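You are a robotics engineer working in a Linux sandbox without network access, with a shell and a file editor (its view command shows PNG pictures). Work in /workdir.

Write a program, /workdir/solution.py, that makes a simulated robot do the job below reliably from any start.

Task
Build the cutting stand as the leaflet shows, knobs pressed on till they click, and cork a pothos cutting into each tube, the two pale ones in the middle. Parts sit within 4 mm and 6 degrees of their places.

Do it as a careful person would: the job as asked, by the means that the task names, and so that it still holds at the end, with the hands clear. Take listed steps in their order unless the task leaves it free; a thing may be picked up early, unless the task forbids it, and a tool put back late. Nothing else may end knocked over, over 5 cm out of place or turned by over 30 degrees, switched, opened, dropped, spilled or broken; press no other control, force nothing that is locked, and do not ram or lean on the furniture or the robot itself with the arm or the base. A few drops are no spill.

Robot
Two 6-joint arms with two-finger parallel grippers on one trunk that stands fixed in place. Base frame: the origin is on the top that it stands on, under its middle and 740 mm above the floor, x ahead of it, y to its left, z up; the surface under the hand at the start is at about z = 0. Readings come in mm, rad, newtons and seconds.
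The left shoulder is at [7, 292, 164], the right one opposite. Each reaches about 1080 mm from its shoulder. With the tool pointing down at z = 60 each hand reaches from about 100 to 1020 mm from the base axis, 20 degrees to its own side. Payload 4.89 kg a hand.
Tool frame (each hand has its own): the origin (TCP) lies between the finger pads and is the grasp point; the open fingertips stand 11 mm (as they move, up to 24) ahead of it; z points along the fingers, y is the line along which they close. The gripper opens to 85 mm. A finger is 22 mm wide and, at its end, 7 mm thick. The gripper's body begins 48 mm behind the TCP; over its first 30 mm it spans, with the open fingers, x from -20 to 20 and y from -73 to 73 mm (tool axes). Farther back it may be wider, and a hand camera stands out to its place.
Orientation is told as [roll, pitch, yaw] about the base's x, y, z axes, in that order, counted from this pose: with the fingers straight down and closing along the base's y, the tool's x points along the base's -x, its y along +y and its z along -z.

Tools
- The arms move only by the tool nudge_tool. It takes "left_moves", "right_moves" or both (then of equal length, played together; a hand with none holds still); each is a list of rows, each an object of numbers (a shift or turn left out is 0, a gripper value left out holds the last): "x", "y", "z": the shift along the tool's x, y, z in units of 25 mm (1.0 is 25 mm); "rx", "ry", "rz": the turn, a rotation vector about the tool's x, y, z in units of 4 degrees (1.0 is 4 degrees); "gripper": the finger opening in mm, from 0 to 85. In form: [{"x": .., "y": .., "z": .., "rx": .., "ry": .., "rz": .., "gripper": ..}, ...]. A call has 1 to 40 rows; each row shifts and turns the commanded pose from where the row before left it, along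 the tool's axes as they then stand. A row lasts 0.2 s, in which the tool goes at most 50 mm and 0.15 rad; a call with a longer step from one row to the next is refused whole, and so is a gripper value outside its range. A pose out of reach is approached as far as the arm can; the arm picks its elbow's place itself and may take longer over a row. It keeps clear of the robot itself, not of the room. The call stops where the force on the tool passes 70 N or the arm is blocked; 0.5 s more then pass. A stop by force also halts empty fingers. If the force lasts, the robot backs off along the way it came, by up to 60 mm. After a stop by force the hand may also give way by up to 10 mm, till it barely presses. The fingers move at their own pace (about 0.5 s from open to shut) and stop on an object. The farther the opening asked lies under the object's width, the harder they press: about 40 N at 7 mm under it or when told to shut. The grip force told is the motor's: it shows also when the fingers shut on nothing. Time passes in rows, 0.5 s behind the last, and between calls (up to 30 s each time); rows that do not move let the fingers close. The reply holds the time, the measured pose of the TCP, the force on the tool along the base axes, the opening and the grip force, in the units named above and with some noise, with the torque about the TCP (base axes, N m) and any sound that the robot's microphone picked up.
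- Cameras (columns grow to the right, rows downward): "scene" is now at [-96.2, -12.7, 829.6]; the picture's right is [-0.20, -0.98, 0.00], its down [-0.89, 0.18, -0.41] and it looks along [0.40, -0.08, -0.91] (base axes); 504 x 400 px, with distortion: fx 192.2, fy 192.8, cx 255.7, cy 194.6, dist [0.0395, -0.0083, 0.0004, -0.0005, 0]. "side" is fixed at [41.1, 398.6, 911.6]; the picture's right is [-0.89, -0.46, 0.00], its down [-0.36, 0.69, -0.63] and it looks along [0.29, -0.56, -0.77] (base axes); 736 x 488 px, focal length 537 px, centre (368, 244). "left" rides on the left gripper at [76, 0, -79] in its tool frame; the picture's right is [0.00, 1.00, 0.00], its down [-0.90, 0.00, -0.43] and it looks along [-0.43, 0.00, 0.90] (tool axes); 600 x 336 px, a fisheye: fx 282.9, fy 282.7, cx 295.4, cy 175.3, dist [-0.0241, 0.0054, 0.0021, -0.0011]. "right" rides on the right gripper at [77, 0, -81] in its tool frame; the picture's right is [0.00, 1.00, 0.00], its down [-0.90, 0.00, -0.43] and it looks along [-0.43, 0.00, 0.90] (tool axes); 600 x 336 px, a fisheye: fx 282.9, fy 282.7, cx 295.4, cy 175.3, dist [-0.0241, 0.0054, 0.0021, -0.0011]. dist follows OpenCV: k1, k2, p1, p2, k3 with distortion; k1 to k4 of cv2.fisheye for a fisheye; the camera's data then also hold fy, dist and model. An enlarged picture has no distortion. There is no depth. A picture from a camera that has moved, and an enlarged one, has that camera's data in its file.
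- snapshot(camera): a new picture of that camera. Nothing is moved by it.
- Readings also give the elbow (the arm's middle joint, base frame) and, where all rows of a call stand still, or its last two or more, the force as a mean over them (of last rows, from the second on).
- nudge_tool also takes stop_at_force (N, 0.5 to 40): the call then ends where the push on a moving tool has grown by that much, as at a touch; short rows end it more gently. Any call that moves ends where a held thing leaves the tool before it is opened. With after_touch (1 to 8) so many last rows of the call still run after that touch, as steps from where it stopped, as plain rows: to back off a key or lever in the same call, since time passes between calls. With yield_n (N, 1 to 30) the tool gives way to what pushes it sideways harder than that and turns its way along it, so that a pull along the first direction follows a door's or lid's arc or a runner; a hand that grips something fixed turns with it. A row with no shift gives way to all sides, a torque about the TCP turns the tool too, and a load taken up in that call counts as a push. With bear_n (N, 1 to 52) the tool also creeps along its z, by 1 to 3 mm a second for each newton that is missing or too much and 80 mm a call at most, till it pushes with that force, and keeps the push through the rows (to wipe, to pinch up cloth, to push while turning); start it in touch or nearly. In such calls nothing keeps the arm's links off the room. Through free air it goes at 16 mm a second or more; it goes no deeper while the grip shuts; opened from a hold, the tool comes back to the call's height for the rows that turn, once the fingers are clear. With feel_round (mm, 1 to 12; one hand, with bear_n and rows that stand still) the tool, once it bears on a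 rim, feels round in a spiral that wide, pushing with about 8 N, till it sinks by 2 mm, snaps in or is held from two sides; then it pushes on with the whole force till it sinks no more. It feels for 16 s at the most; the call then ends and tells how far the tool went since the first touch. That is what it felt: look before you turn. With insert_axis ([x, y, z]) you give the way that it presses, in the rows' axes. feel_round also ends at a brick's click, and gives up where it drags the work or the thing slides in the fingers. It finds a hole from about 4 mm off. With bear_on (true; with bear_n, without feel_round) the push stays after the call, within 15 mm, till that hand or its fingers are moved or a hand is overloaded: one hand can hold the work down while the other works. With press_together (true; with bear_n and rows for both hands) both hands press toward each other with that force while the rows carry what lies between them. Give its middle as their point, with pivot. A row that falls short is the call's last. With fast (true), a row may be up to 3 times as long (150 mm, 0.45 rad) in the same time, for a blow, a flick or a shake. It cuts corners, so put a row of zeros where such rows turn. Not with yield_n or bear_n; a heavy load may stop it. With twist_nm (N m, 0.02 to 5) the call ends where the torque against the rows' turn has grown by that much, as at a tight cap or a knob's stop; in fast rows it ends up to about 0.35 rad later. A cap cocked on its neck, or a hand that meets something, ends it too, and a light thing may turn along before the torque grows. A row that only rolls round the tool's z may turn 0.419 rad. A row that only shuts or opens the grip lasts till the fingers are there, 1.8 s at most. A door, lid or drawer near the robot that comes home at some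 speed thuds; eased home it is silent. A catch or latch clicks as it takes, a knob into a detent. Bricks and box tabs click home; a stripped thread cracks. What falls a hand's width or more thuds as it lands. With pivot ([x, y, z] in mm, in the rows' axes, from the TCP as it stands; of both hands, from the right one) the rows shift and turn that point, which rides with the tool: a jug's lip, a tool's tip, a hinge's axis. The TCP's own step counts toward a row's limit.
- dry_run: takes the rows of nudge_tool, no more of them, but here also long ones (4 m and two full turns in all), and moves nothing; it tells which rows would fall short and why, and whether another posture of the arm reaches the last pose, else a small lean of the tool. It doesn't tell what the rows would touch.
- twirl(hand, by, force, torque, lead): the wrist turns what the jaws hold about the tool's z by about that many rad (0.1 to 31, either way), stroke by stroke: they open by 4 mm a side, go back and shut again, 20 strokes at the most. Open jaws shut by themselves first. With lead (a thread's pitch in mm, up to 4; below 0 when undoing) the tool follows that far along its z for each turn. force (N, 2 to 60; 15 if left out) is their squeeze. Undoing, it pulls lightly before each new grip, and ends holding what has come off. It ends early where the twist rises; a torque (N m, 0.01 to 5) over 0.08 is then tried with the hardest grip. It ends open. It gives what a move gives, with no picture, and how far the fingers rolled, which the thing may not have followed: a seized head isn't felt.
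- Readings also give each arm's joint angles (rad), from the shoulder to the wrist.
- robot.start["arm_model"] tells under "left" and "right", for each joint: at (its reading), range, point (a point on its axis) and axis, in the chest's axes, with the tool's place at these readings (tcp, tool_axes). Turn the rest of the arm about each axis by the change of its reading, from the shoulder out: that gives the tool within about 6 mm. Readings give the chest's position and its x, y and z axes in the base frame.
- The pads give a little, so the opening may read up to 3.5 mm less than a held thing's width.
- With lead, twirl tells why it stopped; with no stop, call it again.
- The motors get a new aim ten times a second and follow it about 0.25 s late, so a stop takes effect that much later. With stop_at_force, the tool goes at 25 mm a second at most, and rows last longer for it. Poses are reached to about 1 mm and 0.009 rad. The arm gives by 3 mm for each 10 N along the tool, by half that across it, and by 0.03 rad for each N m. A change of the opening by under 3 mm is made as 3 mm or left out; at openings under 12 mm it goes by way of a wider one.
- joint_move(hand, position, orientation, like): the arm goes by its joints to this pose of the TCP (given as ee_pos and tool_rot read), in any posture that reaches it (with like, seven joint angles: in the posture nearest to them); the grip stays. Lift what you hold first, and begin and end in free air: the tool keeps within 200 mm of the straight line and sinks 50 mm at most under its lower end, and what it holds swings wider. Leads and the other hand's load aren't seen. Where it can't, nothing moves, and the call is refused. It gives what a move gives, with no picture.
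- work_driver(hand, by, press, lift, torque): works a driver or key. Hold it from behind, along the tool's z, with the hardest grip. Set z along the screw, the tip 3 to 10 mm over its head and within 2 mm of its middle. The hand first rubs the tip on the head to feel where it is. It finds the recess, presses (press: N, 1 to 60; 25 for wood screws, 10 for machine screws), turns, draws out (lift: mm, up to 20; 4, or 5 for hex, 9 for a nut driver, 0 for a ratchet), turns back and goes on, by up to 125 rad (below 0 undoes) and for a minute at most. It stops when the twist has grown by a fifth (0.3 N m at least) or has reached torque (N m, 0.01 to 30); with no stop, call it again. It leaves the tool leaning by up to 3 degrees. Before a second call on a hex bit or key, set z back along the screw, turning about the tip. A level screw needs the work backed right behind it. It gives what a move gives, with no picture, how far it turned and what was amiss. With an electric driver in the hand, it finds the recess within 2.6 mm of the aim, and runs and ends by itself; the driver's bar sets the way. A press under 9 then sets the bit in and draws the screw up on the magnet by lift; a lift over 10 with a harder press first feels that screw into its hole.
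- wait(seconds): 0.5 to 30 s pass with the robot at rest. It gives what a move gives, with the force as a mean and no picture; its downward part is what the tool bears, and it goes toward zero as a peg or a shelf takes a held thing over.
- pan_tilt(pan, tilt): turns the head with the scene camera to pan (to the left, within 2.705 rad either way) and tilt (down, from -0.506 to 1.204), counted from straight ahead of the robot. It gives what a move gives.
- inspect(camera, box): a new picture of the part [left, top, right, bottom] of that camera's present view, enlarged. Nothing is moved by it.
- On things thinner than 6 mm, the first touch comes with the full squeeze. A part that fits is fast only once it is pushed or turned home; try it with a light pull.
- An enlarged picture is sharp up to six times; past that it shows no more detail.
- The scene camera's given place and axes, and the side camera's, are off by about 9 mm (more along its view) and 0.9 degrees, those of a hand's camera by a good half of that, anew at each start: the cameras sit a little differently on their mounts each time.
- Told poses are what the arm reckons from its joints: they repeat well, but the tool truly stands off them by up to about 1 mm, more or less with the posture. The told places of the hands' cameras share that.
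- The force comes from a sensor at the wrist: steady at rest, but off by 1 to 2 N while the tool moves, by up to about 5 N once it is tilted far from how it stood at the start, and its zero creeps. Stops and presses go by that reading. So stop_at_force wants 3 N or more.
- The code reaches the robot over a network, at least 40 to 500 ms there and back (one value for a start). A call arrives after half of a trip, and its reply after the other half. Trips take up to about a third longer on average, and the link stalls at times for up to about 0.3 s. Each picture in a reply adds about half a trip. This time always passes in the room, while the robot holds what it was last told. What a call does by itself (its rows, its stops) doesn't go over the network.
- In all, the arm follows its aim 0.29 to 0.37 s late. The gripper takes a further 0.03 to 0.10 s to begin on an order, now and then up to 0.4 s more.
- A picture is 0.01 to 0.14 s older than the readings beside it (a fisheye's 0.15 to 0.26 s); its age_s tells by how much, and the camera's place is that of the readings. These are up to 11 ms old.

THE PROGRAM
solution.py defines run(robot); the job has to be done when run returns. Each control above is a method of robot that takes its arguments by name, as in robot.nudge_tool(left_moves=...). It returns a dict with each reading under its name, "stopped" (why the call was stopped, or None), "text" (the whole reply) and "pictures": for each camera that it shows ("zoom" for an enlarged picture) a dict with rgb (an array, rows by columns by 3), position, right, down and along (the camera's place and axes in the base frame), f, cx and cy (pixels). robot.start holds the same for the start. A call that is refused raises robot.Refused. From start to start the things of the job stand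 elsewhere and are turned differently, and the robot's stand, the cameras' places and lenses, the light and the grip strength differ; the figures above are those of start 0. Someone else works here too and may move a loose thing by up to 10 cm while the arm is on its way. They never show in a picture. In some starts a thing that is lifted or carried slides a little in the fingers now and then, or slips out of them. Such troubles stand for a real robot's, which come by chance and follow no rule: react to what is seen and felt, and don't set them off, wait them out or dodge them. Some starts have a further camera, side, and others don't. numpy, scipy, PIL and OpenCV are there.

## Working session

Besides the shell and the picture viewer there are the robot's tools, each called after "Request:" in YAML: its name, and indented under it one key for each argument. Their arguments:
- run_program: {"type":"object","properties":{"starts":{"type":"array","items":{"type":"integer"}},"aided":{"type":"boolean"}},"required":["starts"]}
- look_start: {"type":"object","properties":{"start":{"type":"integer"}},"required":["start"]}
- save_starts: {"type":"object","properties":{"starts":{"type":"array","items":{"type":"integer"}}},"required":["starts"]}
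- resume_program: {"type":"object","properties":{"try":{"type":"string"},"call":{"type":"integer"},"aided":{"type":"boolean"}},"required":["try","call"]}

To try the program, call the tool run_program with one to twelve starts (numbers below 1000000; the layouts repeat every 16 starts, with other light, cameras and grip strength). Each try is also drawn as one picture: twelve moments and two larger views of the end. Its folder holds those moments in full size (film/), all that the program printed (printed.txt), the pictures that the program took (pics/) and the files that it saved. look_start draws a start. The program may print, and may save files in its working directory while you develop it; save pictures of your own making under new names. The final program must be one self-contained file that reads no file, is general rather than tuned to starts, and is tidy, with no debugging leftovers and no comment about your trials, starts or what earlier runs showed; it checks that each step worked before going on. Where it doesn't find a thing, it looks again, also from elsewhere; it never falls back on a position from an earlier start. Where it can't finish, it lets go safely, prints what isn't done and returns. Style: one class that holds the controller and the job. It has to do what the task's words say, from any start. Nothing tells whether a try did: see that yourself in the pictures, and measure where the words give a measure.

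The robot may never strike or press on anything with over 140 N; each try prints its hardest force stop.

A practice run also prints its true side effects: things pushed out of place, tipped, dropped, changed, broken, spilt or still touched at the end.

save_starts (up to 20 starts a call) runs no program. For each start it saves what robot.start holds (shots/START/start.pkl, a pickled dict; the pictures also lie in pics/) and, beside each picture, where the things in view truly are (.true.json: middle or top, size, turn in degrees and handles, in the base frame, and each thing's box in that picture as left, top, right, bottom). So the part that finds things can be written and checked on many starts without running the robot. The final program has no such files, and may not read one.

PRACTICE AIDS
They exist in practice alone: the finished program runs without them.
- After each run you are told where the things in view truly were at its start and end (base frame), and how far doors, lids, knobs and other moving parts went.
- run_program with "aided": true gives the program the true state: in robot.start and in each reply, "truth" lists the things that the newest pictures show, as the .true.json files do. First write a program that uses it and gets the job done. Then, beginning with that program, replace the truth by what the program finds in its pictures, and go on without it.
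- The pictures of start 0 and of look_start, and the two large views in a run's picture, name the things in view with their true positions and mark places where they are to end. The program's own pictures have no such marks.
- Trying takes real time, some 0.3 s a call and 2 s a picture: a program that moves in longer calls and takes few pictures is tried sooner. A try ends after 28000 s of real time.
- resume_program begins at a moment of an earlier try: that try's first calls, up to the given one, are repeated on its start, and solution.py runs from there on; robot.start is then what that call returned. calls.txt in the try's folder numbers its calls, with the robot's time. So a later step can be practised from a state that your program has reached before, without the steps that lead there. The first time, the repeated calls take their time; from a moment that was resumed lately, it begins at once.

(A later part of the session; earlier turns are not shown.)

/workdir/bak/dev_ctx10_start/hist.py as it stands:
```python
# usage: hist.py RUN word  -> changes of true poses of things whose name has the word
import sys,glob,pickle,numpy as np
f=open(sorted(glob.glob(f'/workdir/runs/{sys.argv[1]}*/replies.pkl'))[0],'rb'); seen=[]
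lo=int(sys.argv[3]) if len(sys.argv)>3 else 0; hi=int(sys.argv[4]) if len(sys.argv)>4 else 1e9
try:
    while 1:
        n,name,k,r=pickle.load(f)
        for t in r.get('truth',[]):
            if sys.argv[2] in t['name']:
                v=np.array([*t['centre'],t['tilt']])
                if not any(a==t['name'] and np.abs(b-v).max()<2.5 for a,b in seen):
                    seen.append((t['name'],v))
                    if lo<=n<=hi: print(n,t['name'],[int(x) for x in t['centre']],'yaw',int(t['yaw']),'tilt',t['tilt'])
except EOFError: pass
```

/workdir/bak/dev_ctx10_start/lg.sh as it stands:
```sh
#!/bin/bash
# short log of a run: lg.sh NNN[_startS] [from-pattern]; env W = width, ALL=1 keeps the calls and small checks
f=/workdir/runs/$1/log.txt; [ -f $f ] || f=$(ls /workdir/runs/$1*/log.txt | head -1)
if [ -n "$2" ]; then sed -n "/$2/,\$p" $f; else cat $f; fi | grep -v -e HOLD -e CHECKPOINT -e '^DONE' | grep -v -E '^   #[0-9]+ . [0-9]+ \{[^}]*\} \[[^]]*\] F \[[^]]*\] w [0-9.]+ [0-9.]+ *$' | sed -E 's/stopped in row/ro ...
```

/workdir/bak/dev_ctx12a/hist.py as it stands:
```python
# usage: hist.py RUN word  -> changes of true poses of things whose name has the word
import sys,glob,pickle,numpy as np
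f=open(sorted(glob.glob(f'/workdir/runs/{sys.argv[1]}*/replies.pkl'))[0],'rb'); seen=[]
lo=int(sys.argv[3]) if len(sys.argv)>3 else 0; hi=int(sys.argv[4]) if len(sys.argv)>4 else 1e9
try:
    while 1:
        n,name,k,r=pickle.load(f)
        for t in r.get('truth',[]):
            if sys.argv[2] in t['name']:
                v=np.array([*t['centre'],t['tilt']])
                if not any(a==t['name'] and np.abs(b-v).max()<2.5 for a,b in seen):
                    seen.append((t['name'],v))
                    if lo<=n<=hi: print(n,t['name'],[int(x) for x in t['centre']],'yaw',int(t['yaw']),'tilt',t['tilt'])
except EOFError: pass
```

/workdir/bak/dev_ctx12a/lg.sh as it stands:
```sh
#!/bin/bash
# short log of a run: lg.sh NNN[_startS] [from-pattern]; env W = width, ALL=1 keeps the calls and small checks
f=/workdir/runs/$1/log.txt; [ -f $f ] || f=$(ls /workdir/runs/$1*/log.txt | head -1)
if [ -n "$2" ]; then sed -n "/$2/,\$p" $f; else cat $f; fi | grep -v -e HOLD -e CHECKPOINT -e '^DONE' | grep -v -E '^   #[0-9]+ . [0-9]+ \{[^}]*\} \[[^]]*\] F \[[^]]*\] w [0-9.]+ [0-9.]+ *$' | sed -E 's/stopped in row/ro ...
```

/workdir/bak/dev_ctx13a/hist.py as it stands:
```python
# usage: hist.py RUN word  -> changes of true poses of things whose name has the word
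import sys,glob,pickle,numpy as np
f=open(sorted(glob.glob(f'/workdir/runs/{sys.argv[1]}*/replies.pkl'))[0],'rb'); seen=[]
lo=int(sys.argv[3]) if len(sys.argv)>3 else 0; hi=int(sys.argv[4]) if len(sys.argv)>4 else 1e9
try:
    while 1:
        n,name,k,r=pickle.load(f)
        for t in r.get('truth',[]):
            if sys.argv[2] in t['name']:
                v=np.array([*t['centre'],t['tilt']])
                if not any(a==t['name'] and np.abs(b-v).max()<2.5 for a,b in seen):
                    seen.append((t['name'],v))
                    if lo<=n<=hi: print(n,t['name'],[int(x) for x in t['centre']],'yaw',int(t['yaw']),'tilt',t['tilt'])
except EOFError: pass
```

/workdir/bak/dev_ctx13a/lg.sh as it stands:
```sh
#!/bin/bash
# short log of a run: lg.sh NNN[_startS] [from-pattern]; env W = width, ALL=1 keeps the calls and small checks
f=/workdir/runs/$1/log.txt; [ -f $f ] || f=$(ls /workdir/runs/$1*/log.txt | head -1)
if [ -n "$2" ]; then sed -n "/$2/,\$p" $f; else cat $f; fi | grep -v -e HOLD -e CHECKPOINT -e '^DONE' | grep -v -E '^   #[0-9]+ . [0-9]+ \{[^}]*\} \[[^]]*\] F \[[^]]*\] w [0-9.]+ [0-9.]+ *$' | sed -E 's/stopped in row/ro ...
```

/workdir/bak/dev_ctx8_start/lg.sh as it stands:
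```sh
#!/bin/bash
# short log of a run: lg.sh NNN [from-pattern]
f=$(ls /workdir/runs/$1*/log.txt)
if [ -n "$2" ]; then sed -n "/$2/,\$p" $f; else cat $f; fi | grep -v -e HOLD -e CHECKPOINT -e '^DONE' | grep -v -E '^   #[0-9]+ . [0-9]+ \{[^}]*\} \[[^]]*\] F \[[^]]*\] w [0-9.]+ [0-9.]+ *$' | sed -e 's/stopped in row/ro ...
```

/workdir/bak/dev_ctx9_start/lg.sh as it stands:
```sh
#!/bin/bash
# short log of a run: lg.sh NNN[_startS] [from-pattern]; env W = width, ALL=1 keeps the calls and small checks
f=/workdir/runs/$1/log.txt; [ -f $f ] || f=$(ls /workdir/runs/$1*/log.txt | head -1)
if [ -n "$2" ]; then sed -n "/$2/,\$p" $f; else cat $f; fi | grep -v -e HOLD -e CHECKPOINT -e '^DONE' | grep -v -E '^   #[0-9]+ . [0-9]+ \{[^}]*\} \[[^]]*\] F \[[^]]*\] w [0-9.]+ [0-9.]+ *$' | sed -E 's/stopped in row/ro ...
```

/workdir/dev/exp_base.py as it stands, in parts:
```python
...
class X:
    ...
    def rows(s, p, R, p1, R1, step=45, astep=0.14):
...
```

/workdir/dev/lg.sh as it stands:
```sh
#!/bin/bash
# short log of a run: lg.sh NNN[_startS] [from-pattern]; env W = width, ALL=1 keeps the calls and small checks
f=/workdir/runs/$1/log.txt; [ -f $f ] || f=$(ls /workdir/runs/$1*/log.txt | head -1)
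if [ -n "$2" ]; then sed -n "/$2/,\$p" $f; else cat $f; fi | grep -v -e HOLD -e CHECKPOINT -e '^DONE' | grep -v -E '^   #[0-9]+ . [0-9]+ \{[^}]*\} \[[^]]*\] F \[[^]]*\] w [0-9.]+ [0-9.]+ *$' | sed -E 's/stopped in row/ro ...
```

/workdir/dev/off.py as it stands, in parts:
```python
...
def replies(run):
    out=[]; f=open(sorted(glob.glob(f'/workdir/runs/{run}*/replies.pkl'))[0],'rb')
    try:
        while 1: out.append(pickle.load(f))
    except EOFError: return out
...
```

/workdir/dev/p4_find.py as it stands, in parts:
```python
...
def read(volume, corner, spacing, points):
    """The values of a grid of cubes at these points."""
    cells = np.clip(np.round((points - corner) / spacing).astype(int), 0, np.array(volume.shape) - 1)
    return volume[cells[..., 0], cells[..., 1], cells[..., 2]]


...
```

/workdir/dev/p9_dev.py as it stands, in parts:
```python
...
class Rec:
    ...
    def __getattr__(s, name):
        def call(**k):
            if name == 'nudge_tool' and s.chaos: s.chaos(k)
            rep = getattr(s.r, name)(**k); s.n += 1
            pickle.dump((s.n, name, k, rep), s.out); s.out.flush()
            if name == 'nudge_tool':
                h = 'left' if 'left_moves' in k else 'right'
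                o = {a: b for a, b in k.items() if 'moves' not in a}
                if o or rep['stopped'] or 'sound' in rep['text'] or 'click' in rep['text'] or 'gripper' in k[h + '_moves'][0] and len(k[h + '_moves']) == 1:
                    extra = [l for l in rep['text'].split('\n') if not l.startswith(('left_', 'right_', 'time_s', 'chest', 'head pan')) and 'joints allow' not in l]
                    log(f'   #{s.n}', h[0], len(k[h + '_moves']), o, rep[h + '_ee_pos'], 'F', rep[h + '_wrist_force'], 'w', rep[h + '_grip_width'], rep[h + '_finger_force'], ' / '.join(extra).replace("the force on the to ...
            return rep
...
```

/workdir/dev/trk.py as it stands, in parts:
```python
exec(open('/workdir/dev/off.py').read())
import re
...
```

```bash
cd /workdir && W=200 ALL=1 dev/lg.sh 058_start73 "STEP 9" | cut -c1-200 | head -130; cat runs/058_start73/printed.txt | tail -5; ls runs/058_start73
```

```text
STEP 9
 examine c13 (292.6 -381.0 13.3|z 0.99 -0.07 0.15) 0.95 [0.9 0.2]
 reach c13 left w 27 36.0 tilt 68 (303.5 -381.8 27.5|z -0.23 0.02 -0.97) score 2.5 [ 0. 0. 60.]
 in place 1.0
 track rail 7 1 0.6 [-0.12 0.01 0.16]
 see hold 3 0.85 [ 0.3 -0.3 -0.7 0.1 14. -0.3] [(0.17, 3), (0.01, 14), (0.85, 14), (0.01, 28), (0.85, 19), (0.01, 44), (0.01, 44), (0.01, 60), (0.01, 60), (0.01, 78), (0.09, 78)]
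 no put
 set down c13 (180.0 40.0 17.0|z -0.00 -0.99 0.12)
 #300 l 8 {'stop_at_force': 4} [333.0, 83.6, 178.9] F [0.4, 0.5, 1.6] w 13.5 0.3 row 8 (left hand): FORCE
 touch -0.4
 examine c13 (180.6 40.1 13.4|z 0.01 -0.99 0.15) 0.94 [3.6 1.7]
 reach c13 left w 27 49 tilt 62 (180.7 27.8 27.2|z -0.00 0.33 -0.94) score 3.85 [ 0. 0. 60.]
 in place 1.0
 track rail 7 1 0.81 [-0.55 0.07 -0.02]
 see hold 3 0.82 [-0.1 -0.1 0.2 0.2 0.6 -0.3] [(0.82, 1), (0.31, 9), (0.76, 6), (0.01, 28), (0.01, 28), (0.01, 44), (0.01, 44), (0.02, 60), (0.01, 60), (0.0, 78), (0.06, 78)]
 bias [-0.4 -0.3 -0.3]
 #329 l 19 {'stop_at_force': 4} [334.1, 94.1, 173.9] F [2.3, -1.4, -0.6] w 24.0 3.4 row 19 (left hand): FORCE
 left to go 3.7 [ 0.1 -0.9]
 heights [(0.65, -1), (0.17, 7), (0.0, 13)]
 corked 0.65 1.0 1.0
 seated c13 1 0.87 [-0.2 0.1 -0.6 0. 0. 0. ]
STEP 10
 examine c12 (397.2 -340.5 12.4|z -0.97 0.21 0.12) 0.94 [1.3 0.8]
 reach c12 left w 27 49 tilt 78 (386.7 -343.3 32.0|z 0.14 0.23 -0.96) score 1.82 [ 0. 0. 60.]
 in place 0.96
 #346 l 1 {} [385.2, -343.7, 32.6] F [0.1, 0.9, 1.1] w 24.8 0.5 row 1 (left hand): the held thing left the tool; 
 track rail 7 1 -1.0 [0. 0. 0.]
 see hold 3 0.81 [ 0.1 0.5 -0.4 -0. 0.1 0.2] [(0.81, 0), (0.2, 9), (0.52, 8), (0.01, 28), (0.02, 28), (0.01, 44), (0.03, 44), (0.01, 60), (0.08, 60), (0.01, 78), (0.09, 78)]
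 bias [-0.3 0.8 0.8]
 #366 l 19 {'stop_at_force': 4} [311.5, 23.1, 170.0] F [2.5, 1.1, 3.0] w 24.0 0.7 row 19 (left hand): FORCE
 left to go 1.6 [ 0.2 -0.1]
 heights [(0.42, -2), (0.31, 6), (0.06, 13)]
 corked 0.42 0.83 1.0
 seated c12 1 0.7 [ 0.9 0.1 -1.8 0. 0. 0. ]
STEP 11
 heights [(0.41, -1), (0.16, 6), (0.11, 12)]
 corked 0.41 0.95 1.0
 examine c14 (281.3 -257.1 102.0|z 0.01 -0.00 1.00) 0.89 [ 0.2 162.2]
 reach c14 right w 27 49 tilt 68 (295.4 -265.2 122.8|z -0.81 0.46 -0.37) score 1.09 [ 1. -1. 106.]
 in place 0.76
 track rail 7 1 0.95 [ 0.17 -0.1 -0.33]
 see hold 3 0.75 [ 0.3 0.7 0.7 -0.2 0.7 -0.6] [(0.75, 1), (0.02, 12), (0.36, 9), (0.14, 24), (0.13, 25), (0.01, 44), (0.09, 41), (0.01, 60), (0.01, 65), (0.01, 78), (0.01, 78)]
 bias [-1.3 0.3 -0.9]
 left to go -0.2 [ 0.4 -0.2]
 heights [(0.74, 0), (0.61, 4), (0.21, 11)]
 corked 0.74 0.83 1.0
 seated c14 1 0.0 [-0.3 -0.2 -0.2 0. 0. 0. ]
 heights [(0.67, 0), (0.65, 0), (0.16, 12)]
 corked 0.67 0.94 1.0
 seated c14 3 0.85 [-0.2 -0.4 0.1 0. 0. 0. ]
STEP 12
 examine c15 (385.8 -400.9 14.2|z 0.78 -0.62 0.10) 0.91 [ 8.3 164. ]
 reach c15 right w 27 49 tilt 62 (400.6 -407.0 32.3|z -0.44 0.06 -0.89) score 2.9 [ 0. 0. 60.]
 in place 1.0
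 #420 r 1 {} [400.2, -406.8, 32.0] F [-0.5, 1.1, 1.2] w 24.8 2.0 row 1 (right hand): the held thing left the tool; 
 track rail 7 1 0.81 [ 0.34 -0.06 -0.28]
 see hold 3 0.74 [-0.3 -0. 0.6 0.1 -0.2 -0.1] [(0.74, 0), (0.74, 6), (0.69, 7), (0.01, 28), (0.01, 28), (0.12, 45), (0.01, 44), (0.02, 60), (0.02, 60), (0.0, 78), (0.1, 78)]
 bias [-0.3 0.3 -0.9]
 left to go -0.2 [0.3 0.1]
 heights [(0.62, 1), (0.0, 6), (0.0, 13)]
 corked 0.62 0.65 1.0
 seated c15 1 0.69 [0.3 0.1 0.6 0. 0. 0. ]
 heights [(0.78, 0), (0.76, 1), (0.27, 10)]
 corked 0.78 0.85 1.0
 seated c13 3 0.85 [ 0.3 -0.2 -0.1 0. 0. 0. ]
 heights [(0.51, 0), (0.46, 1), (0.14, 12)]
 corked 0.51 0.85 1.0
 seated c12 3 0.75 [-0.5 0.1 -0. 0. 0. 0. ]
 heights [(0.71, 0), (0.56, 1), (0.21, 12)]
 corked 0.71 0.74 1.0
 seated c14 3 0.77 [-0.2 0.3 -0.2 0. 0. 0. ]
 heights [(0.62, 0), (0.63, 1), (0.32, 12)]
 corked 0.62 0.94 1.0
 seated c15 3 0.83 [ 0.5 1. -0. 0. 0. 0. ]
real 1262 cpu 214 peakMB 339
calls.txt
ck_clear.pkl
ck_s0.pkl
ck_s1.pkl
ck_s10.pkl
ck_s11.pkl
ck_s12.pkl
ck_s2.pkl
ck_s3.pkl
ck_s4.pkl
ck_s5.pkl
ck_s6.pkl
ck_s7.pkl
ck_s8.pkl
ck_s9.pkl
ck_stock.pkl
film
film.png
log.txt
pics
printed.txt
replies.pkl
solution.py
views_survey.pkl
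```

```bash
cd /workdir && W=200 ALL=1 dev/lg.sh 058_start72 | sed -n 1,200p | grep -v "discover\|search" | head -90; python dev/hist.py 058_start72 upright | head -40
```

```text
 holder first (367.0 -328.0 0.0|z 0.00 0.00 1.00)
 heights [(0.12, 0), (0.14, 7), (0.08, 13)]
 corked 0.08 0.62 0.0
 heights [(0.06, 0), (0.07, 6), (0.06, 15)]
 corked 0.06 0.6 0.06
 heights [(0.08, 0), (0.06, 6), (0.05, 16)]
 corked 0.05 0.6 0.0
 heights [(0.03, 0), (0.02, 6), (0.07, 14)]
 corked 0.07 0.51 0.0
 knob [0.89, 0.49, 0.52, 0.42, 0.57, 0.66, 0.49]
 bore 0.92 -0.01 1.0
 bore 0.73 -0.02 1.0
 bore 0.72 -0.05 1.0
 examine knob 11 (151.9 294.6 -0.0|z 0.00 0.00 1.00) 0.89 [0.4 0.1]
 * holder 0 (340.9 -317.3 0.0|z 0.00 0.00 1.00) 
 * rack 1 (309.9 212.1 0.0|z 0.00 0.00 1.00) 
 * plinth 2 (379.6 -81.5 0.0|z 0.00 0.00 1.00) 
 * rail 7 (216.2 -66.2 0.0|z 0.00 0.00 1.00) 
 * upright 8 (468.7 -85.3 9.0|z 0.11 -0.99 0.00) 
 * upright 9 (488.9 -23.4 9.0|z -0.15 0.99 0.00) 
 * knob 10 (277.1 5.1 0.0|z 0.00 0.00 1.00) 
 * knob 11 (151.9 294.6 -0.0|z 0.00 0.00 1.00) 
 * c12 dark (223.0 -167.5 23.1|z -0.98 0.18 -0.09) 
 * c13 pale (524.8 -215.9 14.2|z -0.10 0.99 0.12) 
 * c14 pale (181.2 -199.1 18.1|z -0.95 -0.33 -0.00) 
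 * c15 dark (208.7 -256.1 13.1|z 0.99 -0.12 0.08) 
 examine c14 (181.0 -198.6 19.4|z -0.95 -0.32 0.02) 0.88 [1.4 1.4]
ASIDE c14 None
SHOVE 0 None None
RAKE c14 0.52 [ 14. -43. 0.] [-5. 38. 75.]
 reach c14 right w 3 3 tilt 89 (95.2 -178.8 38.5|z 0.11 -0.32 -0.94) score 0.52 [ 14. -43. 0.]
 in place 1.0
 #68 r 12 {'stop_at_force': 4} [102.6, -197.5, 37.7] F [0.5, 0.1, 0.9] w 2.9 0.0 row 8 (right hand): FORCE
 examine c14 (182.6 -203.9 19.5|z -0.90 -0.44 0.02) 0.89 [1.8 1.6]
ASIDE c14 -0.26
 reach c14 left w 27 36.0 tilt 68 (164.0 -212.9 36.0|z 0.32 0.16 -0.93) score -0.26 [-22. -11. 3.]
 in place 0.97
 #85 l 1 {} [162.1, -212.7, 36.0] F [-0.1, 0.0, 0.3] w 25.2 1.2 row 1 (left hand): the held thing left the tool; 
 set down c14 (120.0 70.0 17.0|z 0.00 0.99 0.12)
 examine c12 (225.1 -165.0 24.3|z -0.99 0.15 -0.07) 0.86 [3.5 2.2]
ASIDE c12 0.69
 reach c12 left w 27 49 tilt 90 (215.8 -163.6 43.0|z 0.07 -0.01 -1.00) score 0.69 [ 0. 0. 60.]
 in place 1.0
 set down c12 (480.0 250.0 17.0|z 0.99 0.00 0.12)
 examine c13 (524.3 -216.6 14.3|z -0.10 0.99 0.12) 0.93 [0.9 0.2]
ASIDE c13 None
SHOVE 0 None None
RAKE c13 -1.38 [-17. 24. 0.] [ 6. 11. -64.]
 reach c13 right w 3 3 tilt 116 (550.3 -291.0 31.1|z -0.36 0.50 -0.79) score -1.38 [-17. 24. 0.]
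 in place 0.98
 examine c15 (209.1 -255.5 13.5|z 0.99 -0.04 0.10) 0.89 [0.8 4.9]
ASIDE c15 None
SHOVE 0 None None
RAKE c15 0.39 [-100. 4. 0.] [-10. -0. 112.]
 reach c15 left w 3 3 tilt 85 (322.0 -251.6 37.6|z -0.01 -0.34 -0.94) score 0.39 [-100. 4. 0.]
 no way to the grasp
 examine c13 (520.0 -210.7 15.0|z -0.05 0.99 0.12) 0.94 [15. 89.9]
ASIDE c13 None
SHOVE 0 None None
RAKE c13 -1.09 [-20. 30. 0.] [ 1. 15. -70.]
 reach c13 right w 3 3 tilt 116 (546.4 -292.1 26.6|z -0.34 0.52 -0.79) score -1.09 [-20. 30. 0.]
 in place 0.99
 examine c15 (208.8 -255.5 13.8|z 0.99 -0.03 0.10) 0.85 [0.4 0.3]
ASIDE c15 None
SHOVE 0 None None
RAKE c15 0.47 [-100. 3. 0.] [ -9. -0. 112.]
 reach c15 right w 3 3 tilt 85 (321.7 -251.1 37.8|z -0.01 -0.34 -0.94) score 0.47 [-100. 3. 0.]
 in place 0.97
 #165 r 25 {'stop_at_force': 4} [248.0, -250.1, 39.2] F [0.3, 0.7, 0.5] w 2.5 0.0 row 20 (right hand): FORCE
 examine c13 (513.4 -200.3 14.8|z 0.02 0.99 0.12) 0.94 [10.9 90.3]
ASIDE c13 None
SHOVE 0 None None
RAKE c13 -0.62 [-36. -60. 0.] [ 1. 19. 108.]
 reach c13 right w 3 3 tilt 61 (518.1 -83.2 43.4|z 0.70 -0.43 -0.57) score -0.62 [-36. -60. 0.]
 in place 0.98
 #179 r 18 {'stop_at_force': 4} [493.6, -122.6, 42.8] F [2.5, 0.6, 0.2] w 3.2 0.1 row 14 (right hand): FORCE
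 examine c15 (166.4 -254.3 14.4|z 1.00 -0.01 0.10) 0.9 [ 16.5 151.7]
ASIDE c15 1.03
 reach c15 right w 27 49 tilt 90 (172.9 -250.3 30.4|z 0.09 -0.26 -0.96) score 1.03 [ 0. 0. 60.]
 in place 1.0
 set down c15 (450.0 -440.0 17.0|z 0.99 0.00 0.12)
 examine c13 (505.4 -214.1 13.2|z 0.08 0.99 0.10) 0.94 [13.7 89.3]
ASIDE c13 None
SHOVE 0 None None
RAKE c13 0.05 [-26. -37. 0.] [ 0. 19. 108.]
 reach c13 right w 3 3 tilt 67 (520.7 -100.0 42.8|z 0.51 -0.35 -0.79) score 0.05 [-26. -37. 0.]
 in place 0.98
STEP 0
 examine upright 9 (488.2 -23.4 9.0|z -0.15 0.99 0.00) 0.95 [0.6 0.1]
 reach upright 9 left w 36 58 tilt 60 (476.5 52.7 28.1|z 0.08 -0.49 -0.87) score 3.24 [ 0. 0. 60.]
1 wooden upright [481, 23, 9] yaw 99 tilt 90
1 wooden upright [473, -133, 9] yaw -37 tilt 90
179 wooden upright [464, -138, 9] yaw -119 tilt 90
230 wooden upright [479, 22, 69] yaw 69 tilt 90
231 wooden upright [378, 73, 104] yaw 90 tilt 0
233 wooden upright [378, 73, 98] yaw 90 tilt 0
234 wooden upright [378, 73, 95] yaw 90 tilt 0
235 wooden upright [378, 73, 76] yaw 90 tilt 0
248 wooden upright [464, -140, 13] yaw 97 tilt 91
250 wooden upright [466, -157, 61] yaw 97 tilt 91
251 wooden upright [345, 421, 571] yaw 29 tilt 71
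275 wooden upright [493, 501, 38] yaw 136 tilt 90
```

```bash
cd /workdir && cat dev/p5_motion.py
```

```text
# ---------------------------------------------------------------- the robot at work

APPROACH, HOVER = 50, 14

# An arm at rest is folded on its own side, or swung inward where its shoulder's housing would be in the way.
FOLDED = {hand: np.array([swing, -0.45, 1.25, 0.8, np.pi / 2, 0]) for hand, swing in zip(HANDS, (-0.5, 0.3))}
SWUNG_IN = np.array([1.1, -0.1, 1.0, 2.1, np.pi / 2, 0])


class CuttingStand:
    """The controller of both arms, and the job."""

    def __init__(self, robot):
        self.robot, self.state = robot, robot.start
        self.arms = {hand: make_arm(hand, robot.start) for hand in HANDS}
        self.aim = {hand: self.tool(hand) for hand in HANDS}
        self.opening = {hand: 85.0 for hand in HANDS}
        self.load = {hand: np.zeros((0, 4)) for hand in HANDS}
        self.mount = {hand: np.linalg.inv(self.tool(hand)) @ told_camera(robot.start["pictures"][hand]) for hand in HANDS}
        self.eye = {hand: SimpleNamespace(fix=np.eye(4), cast=None) for hand in HANDS}
        self.blocks = {"trunk": trunk_blocks(self.arms.values()), "guard": guard_blocks(self.arms.values()),
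                       "top": [block(pose(-500 * Z), (3000, 3000, 500))], "walls": wall_blocks(),
                       "unseen": [block(pose((510, 0, 0)), (220, 900, 200)), block(pose((680, 0, 0)), (70, 900, 268))]}
        self.rest = dict(FOLDED)
        self.random = np.random.default_rng(0)
        self.things, self.numbers, self.unseen = [], itertools.count(), np.ones(len(CELLS))
        self.last_seen, self.lost = {sort: [] for sort in KINDS}, []
        self.plinth = self.holder = self.rack = self.examined = None
        self.failures, self.bumps, self.clicks, self.holder_shift = [], {hand: [] for hand in HANDS}, 0, np.zeros(3)

    # ------------------------------------------------------------ moving

    def tool(self, hand):
        axes = Rotation.from_euler("xyz", self.state[hand + "_tool_rot"]).as_matrix() @ FINGERS_DOWN
        return pose(self.state[hand + "_ee_pos"], axes)

    def width(self, hand):
        return self.state[hand + "_grip_width"]

    def joints(self, hand):
        return joints_for(self.arms[hand], self.aim[hand][None])[0][0]

    def squeezes(self, hand):
        return self.state[hand + "_finger_force"] > 0.35

    def holds(self, hand):
        """Whether the fingers press on something; they are given a moment to settle before the answer is no."""
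        return self.squeezes(hand) or any(self.settled_squeeze(hand) > 0.35 for _ in range(2))

    def send(self, hand, poses, opening=None, **options):
        """Plays tool poses, one a row. Returns why the robot stopped early, or None."""
        stopped = None
        while len(poses) and not stopped:
            poses = in_rows([self.aim[hand], *poses])
            now, poses = poses[:40], poses[40:]
            rows = [row_between(A, B) for A, B in zip([self.aim[hand], *now], now)]
            if opening is not None:
                rows[0]["gripper"] = self.opening[hand] = float(opening)
            self.state = self.robot.nudge_tool(**{hand + "_moves": rows}, **options)
            tool, stopped, opening = self.tool(hand), self.state["stopped"], None
            self.clicks += "heard:" in self.state["text"] and "snap" in self.state["text"]
            off, twist = apart(now[-1], tool)
            if not stopped and off > 2.5 and "out of reach" in self.state["text"]:
                stopped = "out of reach"
                self.bumps[hand].append(joints_for(self.arms[hand], now[-1:])[0][0])
            self.aim[hand] = tool if stopped or off > 2.5 or twist > 1.2 else now[-1].copy()
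            if stopped and "left the tool" in stopped and self.squeezes(hand):
                passed = np.argmin([sum(apart(T, tool)) for T in now])
                poses, stopped = np.concatenate([now[max(passed, 1):], poses]), None
        return stopped

    def slide(self, hand, goal, speed=150, **options):
        """Moves the tool on a straight line, at this speed in mm a second."""
        way, twist = apart(self.aim[hand], goal)
        rows = int(np.ceil(max(way / (0.2 * speed), twist / 7, 1)))
        return self.send(hand, between(self.aim[hand], goal, np.arange(1, rows + 1) / rows), **options)

    def grip(self, hand, opening):
        self.send(hand, [self.aim[hand]], opening)

    def settled_squeeze(self, hand):
        self.send(hand, [self.aim[hand]] * 2)
        return self.state[hand + "_finger_force"]

    def obstacles(self, without=()):
        return [b for name, blocks in self.blocks.items() if name not in without for b in blocks]

    def obstacles_for(self, hand, without=()):
        """What a hand has to keep clear of while the other arm is at rest."""
        return self.obstacles(without) + self.arm_blocks(other(hand), self.rest[other(hand)])

    def arm_blocks(self, hand, Q):
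        T, joints = arm_at(self.arms[hand], Q[None])
        blocks = [rod(a[0], b[0], radius + 20) for a, b, radius, _ in arm_rods(self.arms[hand], joints)]
        blocks += ball_blocks(T[0], self.load[hand][::len(self.load[hand]) // 12 + 1], 25)
        return blocks + [block(T[0] @ pose((20, 0, -65)), (70, 65, 85), 25)]

    def clearance(self, hand, Q, balls, blocks):
        """How far the arm and the balls on its tool stay from the blocks and the arm, for each row of joint angles."""
        T, joints = arm_at(self.arms[hand], Q)
        rods = arm_rods(self.arms[hand], joints)
        (centres, radii), at = arm_balls(rods), placed_balls(T, balls)
        upper, wrist = rods[0][3] + rods[1][3], rods[-1][3]
        least = np.minimum(gap(at, balls[:, 3], blocks), gap(centres[:, upper:], radii[upper:] + 8, blocks))
        foreign = [b for b in blocks if not any(b is own for own in self.blocks["trunk"] + self.blocks["guard"])]
        for shoulder in ((centres[:, :upper], radii[:upper] + 8), keel_balls(self.arms[hand], joints)):
            least = np.minimum(least, 5 * gap(*shoulder, foreign))
        least = np.minimum(least, rod_gap(at, balls[:, 3], *rods[3][:3]) - 3)
        for a, b, radius, _ in rods[:2]:
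            least = np.minimum(least, rod_gap(at, balls[:, 3], a, b, radius + 23))
            least = np.minimum(least, rod_gap(centres[:, -wrist:], radii[-wrist:], a, b, radius + 33))
        for bump in self.bumps[hand]:
            least = np.minimum(least, 10 * joint_span(Q, bump) - 50)
        return least

    def room_at(self, hand, T, balls, blocks):
        """The clearance at each of the tool poses; far below zero where a pose is out of reach."""
        Q, reached = joints_for(self.arms[hand], T)
        room = np.full(len(T), -1e3)
        if reached.any():
            room[reached] = self.clearance(hand, Q[reached], balls, blocks)
        return room

    def route(self, hand, goal, opening, tries, care=1.0):
        """Joint angles, closely spaced, along a free way to the goal pose; None if no way is found.

        Away from its ends, the way keeps more and more clear of all that is known, and high over what isn't.
        """
        arm, ends = self.arms[hand], np.stack([self.aim[hand], goal])
        (first, last), (_, reached) = joints_for(arm, ends)
        balls = np.vstack([pad_balls(opening), hand_balls(opening), self.load[hand]])
        blocks = self.obstacles() + self.arm_blocks(other(hand), self.joints(other(hand)))
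        rooms, heights = self.clearance(hand, np.stack([first, last]), balls, blocks), lowest(ends, balls)

        def free_part(a, b):
            Q = np.linspace(a, b, int(joint_span(a, b)) + 2)
            T = arm_at(arm, Q)[0]
            off = np.linalg.norm(T[:, None, :3, 3] - ends[:, :3, 3], axis=2)
            free = self.clearance(hand, Q, balls, blocks) >= np.minimum(25 * care, (rooms + 0.1 * care * off).min(1)) - 1.5
            free &= lowest(T, balls) >= care * np.minimum(140, (heights + 0.25 * off).min(1) - 15)
            free &= np.abs(joints_for(arm, T)[0] - Q).max(1) < 0.01
            return Q[:np.argmin([*free, False])]

        def waypoint(turns, corner):
            """Above the ends at first; then near the corner, or on the way from it to a posture with the hand high."""
            T = arm_at(arm, corner[None])[0]
            by = (60, 140, 260)[turns] * Z if turns < 3 else self.random.uniform((-120, -120, -20), (120, 120, 160))
            (near,), (fine,) = joints_for(arm, shifted(T, by))
            high = self.random.uniform((-0.6, -0.4, 0.9, 0.8, 1.2, -2), (1.2, 0.5, 2.0, 2.2, 1.9, 2))
            return near if fine and (turns < 3 or turns % 2) else corner + (high - corner) * self.random.uniform(0.2, 1, 6)

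        return connect(first, last, free_part, waypoint, tries) if reached and rooms[1] > -3 else None

    def travel(self, hand, goal, opening=None, alone=True, tries=120):
        """Takes the tool round everything known to the goal pose. Returns whether it got there."""
        if alone:
            self.park(other(hand))
        if opening is not None and opening < self.width(hand) - 5:
            self.grip(hand, opening)
        widest = min(max(opening or 0, self.width(hand)), 85)
        Q = self.route(hand, goal, widest, tries)
        if Q is None and tries > 50:
            Q = self.route(hand, goal, widest, tries, care=0.35)
        if Q is None:
            return False
        T = arm_at(self.arms[hand], Q)[0]
        spins = Rotation.from_matrix(T[:-1, :3, :3].transpose(0, 2, 1) @ T[1:, :3, :3]).magnitude()
        steps = np.maximum(np.linalg.norm(np.diff(T[:, :3, 3], axis=0), axis=1) / 45, spins / 0.135)
        gone = np.r_[0, np.cumsum(np.maximum(steps, np.abs(np.diff(Q, axis=0)).max(1) / 0.2) + 1e-9)]
        rows = np.arange(int(np.ceil(gone[-1])) + 2)
        pace = np.minimum(1, np.minimum(rows + 1, len(rows) - rows) / 3)
        marks = np.cumsum(pace) / pace.sum() * gone[-1]
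        poses = arm_at(self.arms[hand], np.column_stack([np.interp(marks, gone, q) for q in Q.T]))[0]
        poses[-1] = goal
        stopped = self.send(hand, [*poses, goal], opening)
        if stopped and "left the tool" not in stopped:
            log('  BUMP', hand, stopped)
            self.bumps[hand].append(self.joints(hand))
            gone = joint_span(Q, self.joints(hand)).argmin()
            self.send(hand, T[max(gone - 12, 0):gone][::-2])
        off, twist = apart(goal, self.tool(hand))
        return not stopped and off < 4 and twist < 2

    def rests_for(self, place):
        """The postures of rest that may leave room at this place, the likelier first."""
        hand = nearer_hand(place)
        away = gap(place[None, None], np.array([200]), self.arm_blocks(hand, FOLDED[hand])[:1])[0] + 200
        rests = [dict(FOLDED), {**FOLDED, hand: SWUNG_IN}]
        return rests[::-1] if away < 60 else rests[:1 + (away < 200)]

    def park(self, hand):
        """Takes the arm to its posture of rest, if it isn't there yet."""
        rest = arm_at(self.arms[hand], self.rest[hand][None])[0][0]
        return apart(rest, self.aim[hand])[0] < 5 or self.travel(hand, rest, alone=False)
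```

```bash
cd /workdir && cat > /tmp/a.py <<'EOF'
exec(open('/workdir/dev/off.py').read())
R=replies('058_start73')
for n,name,k,r in R:
    if name=='nudge_tool' and (338<=n<=368 or 378<=n<=402 or 414<=n<=424):
        h='left' if 'left_moves' in k else 'right'; rows=k[h+'_moves']
        print(n,h[0],len(rows),rows[0].get('gripper'),np.round(r[h+'_ee_pos'],1),'F',r[h+'_wrist_force'],'w',r[h+'_grip_width'],r[h+'_finger_force'],(r['stopped'] or '')[:50], r['time_s'])
EOF
python /tmp/a.py; python dev/hist.py 058_start73 pothos | head -60
```

```text
339 l 1 49.0 [ 377.7 -344.7  166.2] F [0.6, 1.3, 1.0] w 49.2 0.1  800.2
340 l 7 49.0 [ 378.  -354.5   81.5] F [-0.7, 0.4, 1.0] w 49.2 0.0  802.4
342 l 10 None [ 385.4 -343.4   33.6] F [-0.2, 0.4, 1.2] w 49.2 0.0  805.4
343 l 1 33.6 [ 385.4 -343.4   33.5] F [-0.1, 0.3, 1.0] w 33.2 0.0  806.4
344 l 1 30.5 [ 385.4 -343.4   33.5] F [-0.6, 0.5, 1.2] w 30.5 0.0  807.9
345 l 1 27.4 [ 385.4 -343.4   33.5] F [-0.2, 0.5, 1.2] w 27.2 0.1  809.4
346 l 1 24.3 [ 385.2 -343.7   32.6] F [0.1, 0.9, 1.1] w 24.8 0.5 stopped in row 1 (left hand): the held thing left  810.9
347 l 2 None [ 385.2 -343.7   32.7] F [0.0, 0.5, 0.9] w 24.8 0.5  812.0
348 l 2 None [ 385.2 -343.7   32.7] F [0.0, 0.8, 0.9] w 24.8 0.3  813.0
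349 l 2 None [ 385.2 -343.7   32.7] F [0.0, 0.7, 1.0] w 24.8 0.4  814.1
350 l 1 30.0 [ 385.2 -343.7   32.7] F [0.0, 0.8, 1.2] w 29.5 0.0  815.2
351 l 1 26.8 [ 385.2 -343.7   32.7] F [-0.2, 0.7, 1.0] w 26.8 0.0  816.1
352 l 1 23.7 [ 385.2 -343.7   32.7] F [-0.1, 0.5, 1.2] w 24.0 0.9  817.5
353 l 2 None [ 385.2 -343.7   32.7] F [0.1, 0.7, 1.4] w 24.0 0.8  818.6
354 l 2 None [ 385.2 -343.7   32.7] F [-0.1, 0.4, 0.8] w 24.0 0.7  819.6
355 l 2 None [ 385.2 -343.7   32.7] F [0.0, 0.6, 0.9] w 24.0 0.9  820.7
356 l 5 None [ 386.5 -343.3   92.2] F [-0.4, 0.8, 0.8] w 24.0 1.2  822.4
357 l 34 None [311.   23.8 270.7] F [1.7, 0.8, 1.1] w 24.0 0.9  831.1
359 r 12 85.0 [ 362.2 -116.2  316.2] F [0.6, 1.5, -0.1] w 85.2 0.1  835.1
361 r 26 85.0 [390.2  72.8 372.4] F [-1.5, 0.8, 1.9] w 85.2 0.0  841.5
363 r 25 None [ 207.7 -233.4  577.6] F [-0.2, 0.9, 0.6] w 85.2 0.0  847.9
364 l 1 None [311.   24.  265.2] F [1.9, 1.0, 1.2] w 24.0 0.7  848.8
365 l 1 None [311.7  22.5 260.6] F [2.2, 0.7, 0.9] w 24.0 0.6  849.6
366 l 19 None [311.5  23.1 170. ] F [2.5, 1.1, 3.0] w 24.0 0.7 stopped in row 19 (left hand): the force on the to 854.3
367 l 1 49.0 [311.2  22.5 170. ] F [1.6, 1.0, 1.6] w 48.8 0.1  855.4
368 l 4 None [265.2  36.9 180.2] F [2.1, 0.4, 0.6] w 48.8 0.0  856.9
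378 r 20 49.0 [ 335.3 -289.6  141.4] F [-0.1, 1.7, 2.0] w 49.2 0.0  897.5
380 r 10 None [ 294.7 -266.6  123.3] F [-0.1, 1.3, 2.2] w 49.2 0.1  900.6
381 r 1 33.6 [ 294.6 -266.5  123.2] F [-0.1, 1.5, 2.4] w 33.2 0.0  901.6
382 r 1 30.5 [ 294.6 -266.5  123.1] F [0.1, 1.4, 1.8] w 30.5 0.1  903.1
383 r 1 27.4 [ 294.6 -266.5  123.1] F [-0.2, 1.3, 2.0] w 27.2 0.0  904.5
384 r 1 24.3 [ 294.6 -266.5  123.2] F [0.1, 1.2, 2.4] w 24.0 2.6  906.0
385 r 2 None [ 294.6 -266.5  123.2] F [0.4, 1.1, 2.4] w 24.0 2.0  907.1
386 r 2 None [ 294.6 -266.5  123.2] F [0.3, 1.4, 2.1] w 24.0 1.8  908.1
387 r 2 None [ 294.6 -266.5  123.2] F [0.1, 1.5, 2.3] w 24.0 1.8  909.2
388 r 8 None [ 295.8 -266.7  229.2] F [-0.4, 1.5, 0.8] w 24.0 0.8  911.5
389 r 11 None [332.7 -62.8 277.9] F [0.2, 1.4, 0.1] w 24.0 1.3  914.6
391 l 23 85.0 [435.8  52.9 285.5] F [1.4, -2.2, -1.6] w 84.8 0.0  920.9
393 l 40 85.0 [204.9  -6.2 395.2] F [1.6, 1.0, 1.4] w 84.8 0.2  931.1
394 l 4 None [198.3  13.3 309.1] F [1.9, 1.1, 1.4] w 84.8 0.2  932.6
396 l 19 None [296.9 395.9 576.1] F [0.4, -0.2, 0.6] w 84.8 0.0  937.8
397 r 1 None [332.2 -62.9 271.6] F [0.3, 1.4, 0.3] w 24.0 1.5  938.7
398 r 1 None [333.5 -63.6 269.1] F [0.4, 1.8, 0.9] w 24.0 2.0  939.6
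399 r 19 None [333.9 -63.4 176.3] F [0.3, 1.9, 2.0] w 24.0 1.9  944.0
400 r 1 49.0 [333.8 -63.4 176.2] F [0.2, 1.9, 0.2] w 48.8 0.2  945.1
401 r 4 None [ 355.3 -104.7  195.3] F [0.5, 2.0, 0.0] w 48.8 0.0  946.6
414 r 11 49.0 [ 422.6 -409.7   77.3] F [-1.5, 1.3, 1.9] w 49.2 0.0  985.5
416 r 10 None [ 400.2 -406.8   31.9] F [-0.8, 0.9, 2.0] w 49.2 0.1  988.6
417 r 1 33.6 [ 400.3 -406.9   31.9] F [-0.5, 1.0, 1.7] w 33.2 0.1  989.6
418 r 1 30.5 [ 400.3 -406.9   31.9] F [-0.6, 1.0, 1.6] w 30.5 0.1  991.1
419 r 1 27.4 [ 400.3 -406.9   31.9] F [-0.4, 0.8, 1.6] w 27.2 0.0  992.0
420 r 1 24.3 [ 400.2 -406.8   32. ] F [-0.5, 1.1, 1.2] w 24.8 2.0 stopped in row 1 (right hand): the held thing left 993.3
421 r 2 None [ 400.3 -406.8   32. ] F [-0.2, 0.9, 1.4] w 24.5 1.1  994.4
422 r 2 None [ 400.3 -406.8   32. ] F [-0.3, 0.9, 1.1] w 24.5 1.6  995.5
423 r 2 None [ 400.3 -406.8   32. ] F [-0.5, 1.1, 1.5] w 24.5 1.7  996.5
424 r 5 None [ 399.9 -406.6   91.8] F [-1.5, 0.5, 0.9] w 24.5 2.2  998.2
1 dark pothos cutting [296, -382, 14] yaw -85 tilt 83
1 pale pothos cutting [275, -257, 101] yaw 179 tilt 0
1 pale pothos cutting [395, -347, 12] yaw -103 tilt 84
1 dark pothos cutting [387, -408, 14] yaw 61 tilt 84
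286 dark pothos cutting [296, -381, 74] yaw -105 tilt 98
286 dark pothos cutting [389, -405, 14] yaw 59 tilt 84
287 dark pothos cutting [333, 83, 261] yaw -38 tilt 16
294 dark pothos cutting [180, 35, 62] yaw -172 tilt 85
295 dark pothos cutting [180, 34, 15] yaw -169 tilt 82
319 dark pothos cutting [180, 34, 75] yaw -170 tilt 82
320 dark pothos cutting [333, 83, 262] yaw -130 tilt 1
327 dark pothos cutting [333, 83, 256] yaw -130 tilt 1
328 dark pothos cutting [333, 83, 253] yaw -130 tilt 1
329 dark pothos cutting [334, 82, 163] yaw -127 tilt 1
330 dark pothos cutting [333, 82, 159] yaw -127 tilt 0
356 pale pothos cutting [396, -346, 70] yaw -105 tilt 84
357 pale pothos cutting [332, 22, 258] yaw 62 tilt 1
364 pale pothos cutting [332, 22, 252] yaw 62 tilt 1
365 pale pothos cutting [332, 21, 248] yaw 62 tilt 1
366 pale pothos cutting [332, 22, 157] yaw 62 tilt 1
367 pale pothos cutting [331, 22, 154] yaw 62 tilt 0
388 pale pothos cutting [275, -258, 207] yaw -180 tilt 0
389 pale pothos cutting [320, -45, 256] yaw 147 tilt 1
397 pale pothos cutting [320, -45, 249] yaw 147 tilt 1
399 pale pothos cutting [321, -45, 154] yaw 147 tilt 0
424 dark pothos cutting [389, -404, 73] yaw 57 tilt 85
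425 dark pothos cutting [323, -113, 262] yaw -105 tilt 1
432 dark pothos cutting [322, -114, 255] yaw -105 tilt 1
434 dark pothos cutting [323, -114, 160] yaw -105 tilt 1
```

```bash
cd /workdir; ls runs | tail -30; cat runs/058_start73/printed.txt | head -20; ls -t /tmp/*.py | head -20
```

```text
048_start50
048_start52
048_start54
048_start60
048_start63
049_start65
049_start66
049_start68
049_start70
049_start76
049_start79
050_start79
051_start79
052_start79
053_start79
054_start79
055_start79
056_start79
057_start67
057_start69
057_start70
057_start77
057_start78
057_start79
058_start64
058_start69
058_start71
058_start72
058_start73
058_start81
/tmp/a.py
/tmp/e.py
/tmp/ed.py
/tmp/d.py
/tmp/cw.py
/tmp/c.py
/tmp/b.py
/tmp/q.py
/tmp/r.py
/tmp/m.py
/tmp/all.py
/tmp/wrap.py
/tmp/before.py
/tmp/final.py
/tmp/mk.py
/tmp/t.py
/tmp/sol_prev.py
/tmp/e6.py
/tmp/e5.py
/tmp/e4.py
```

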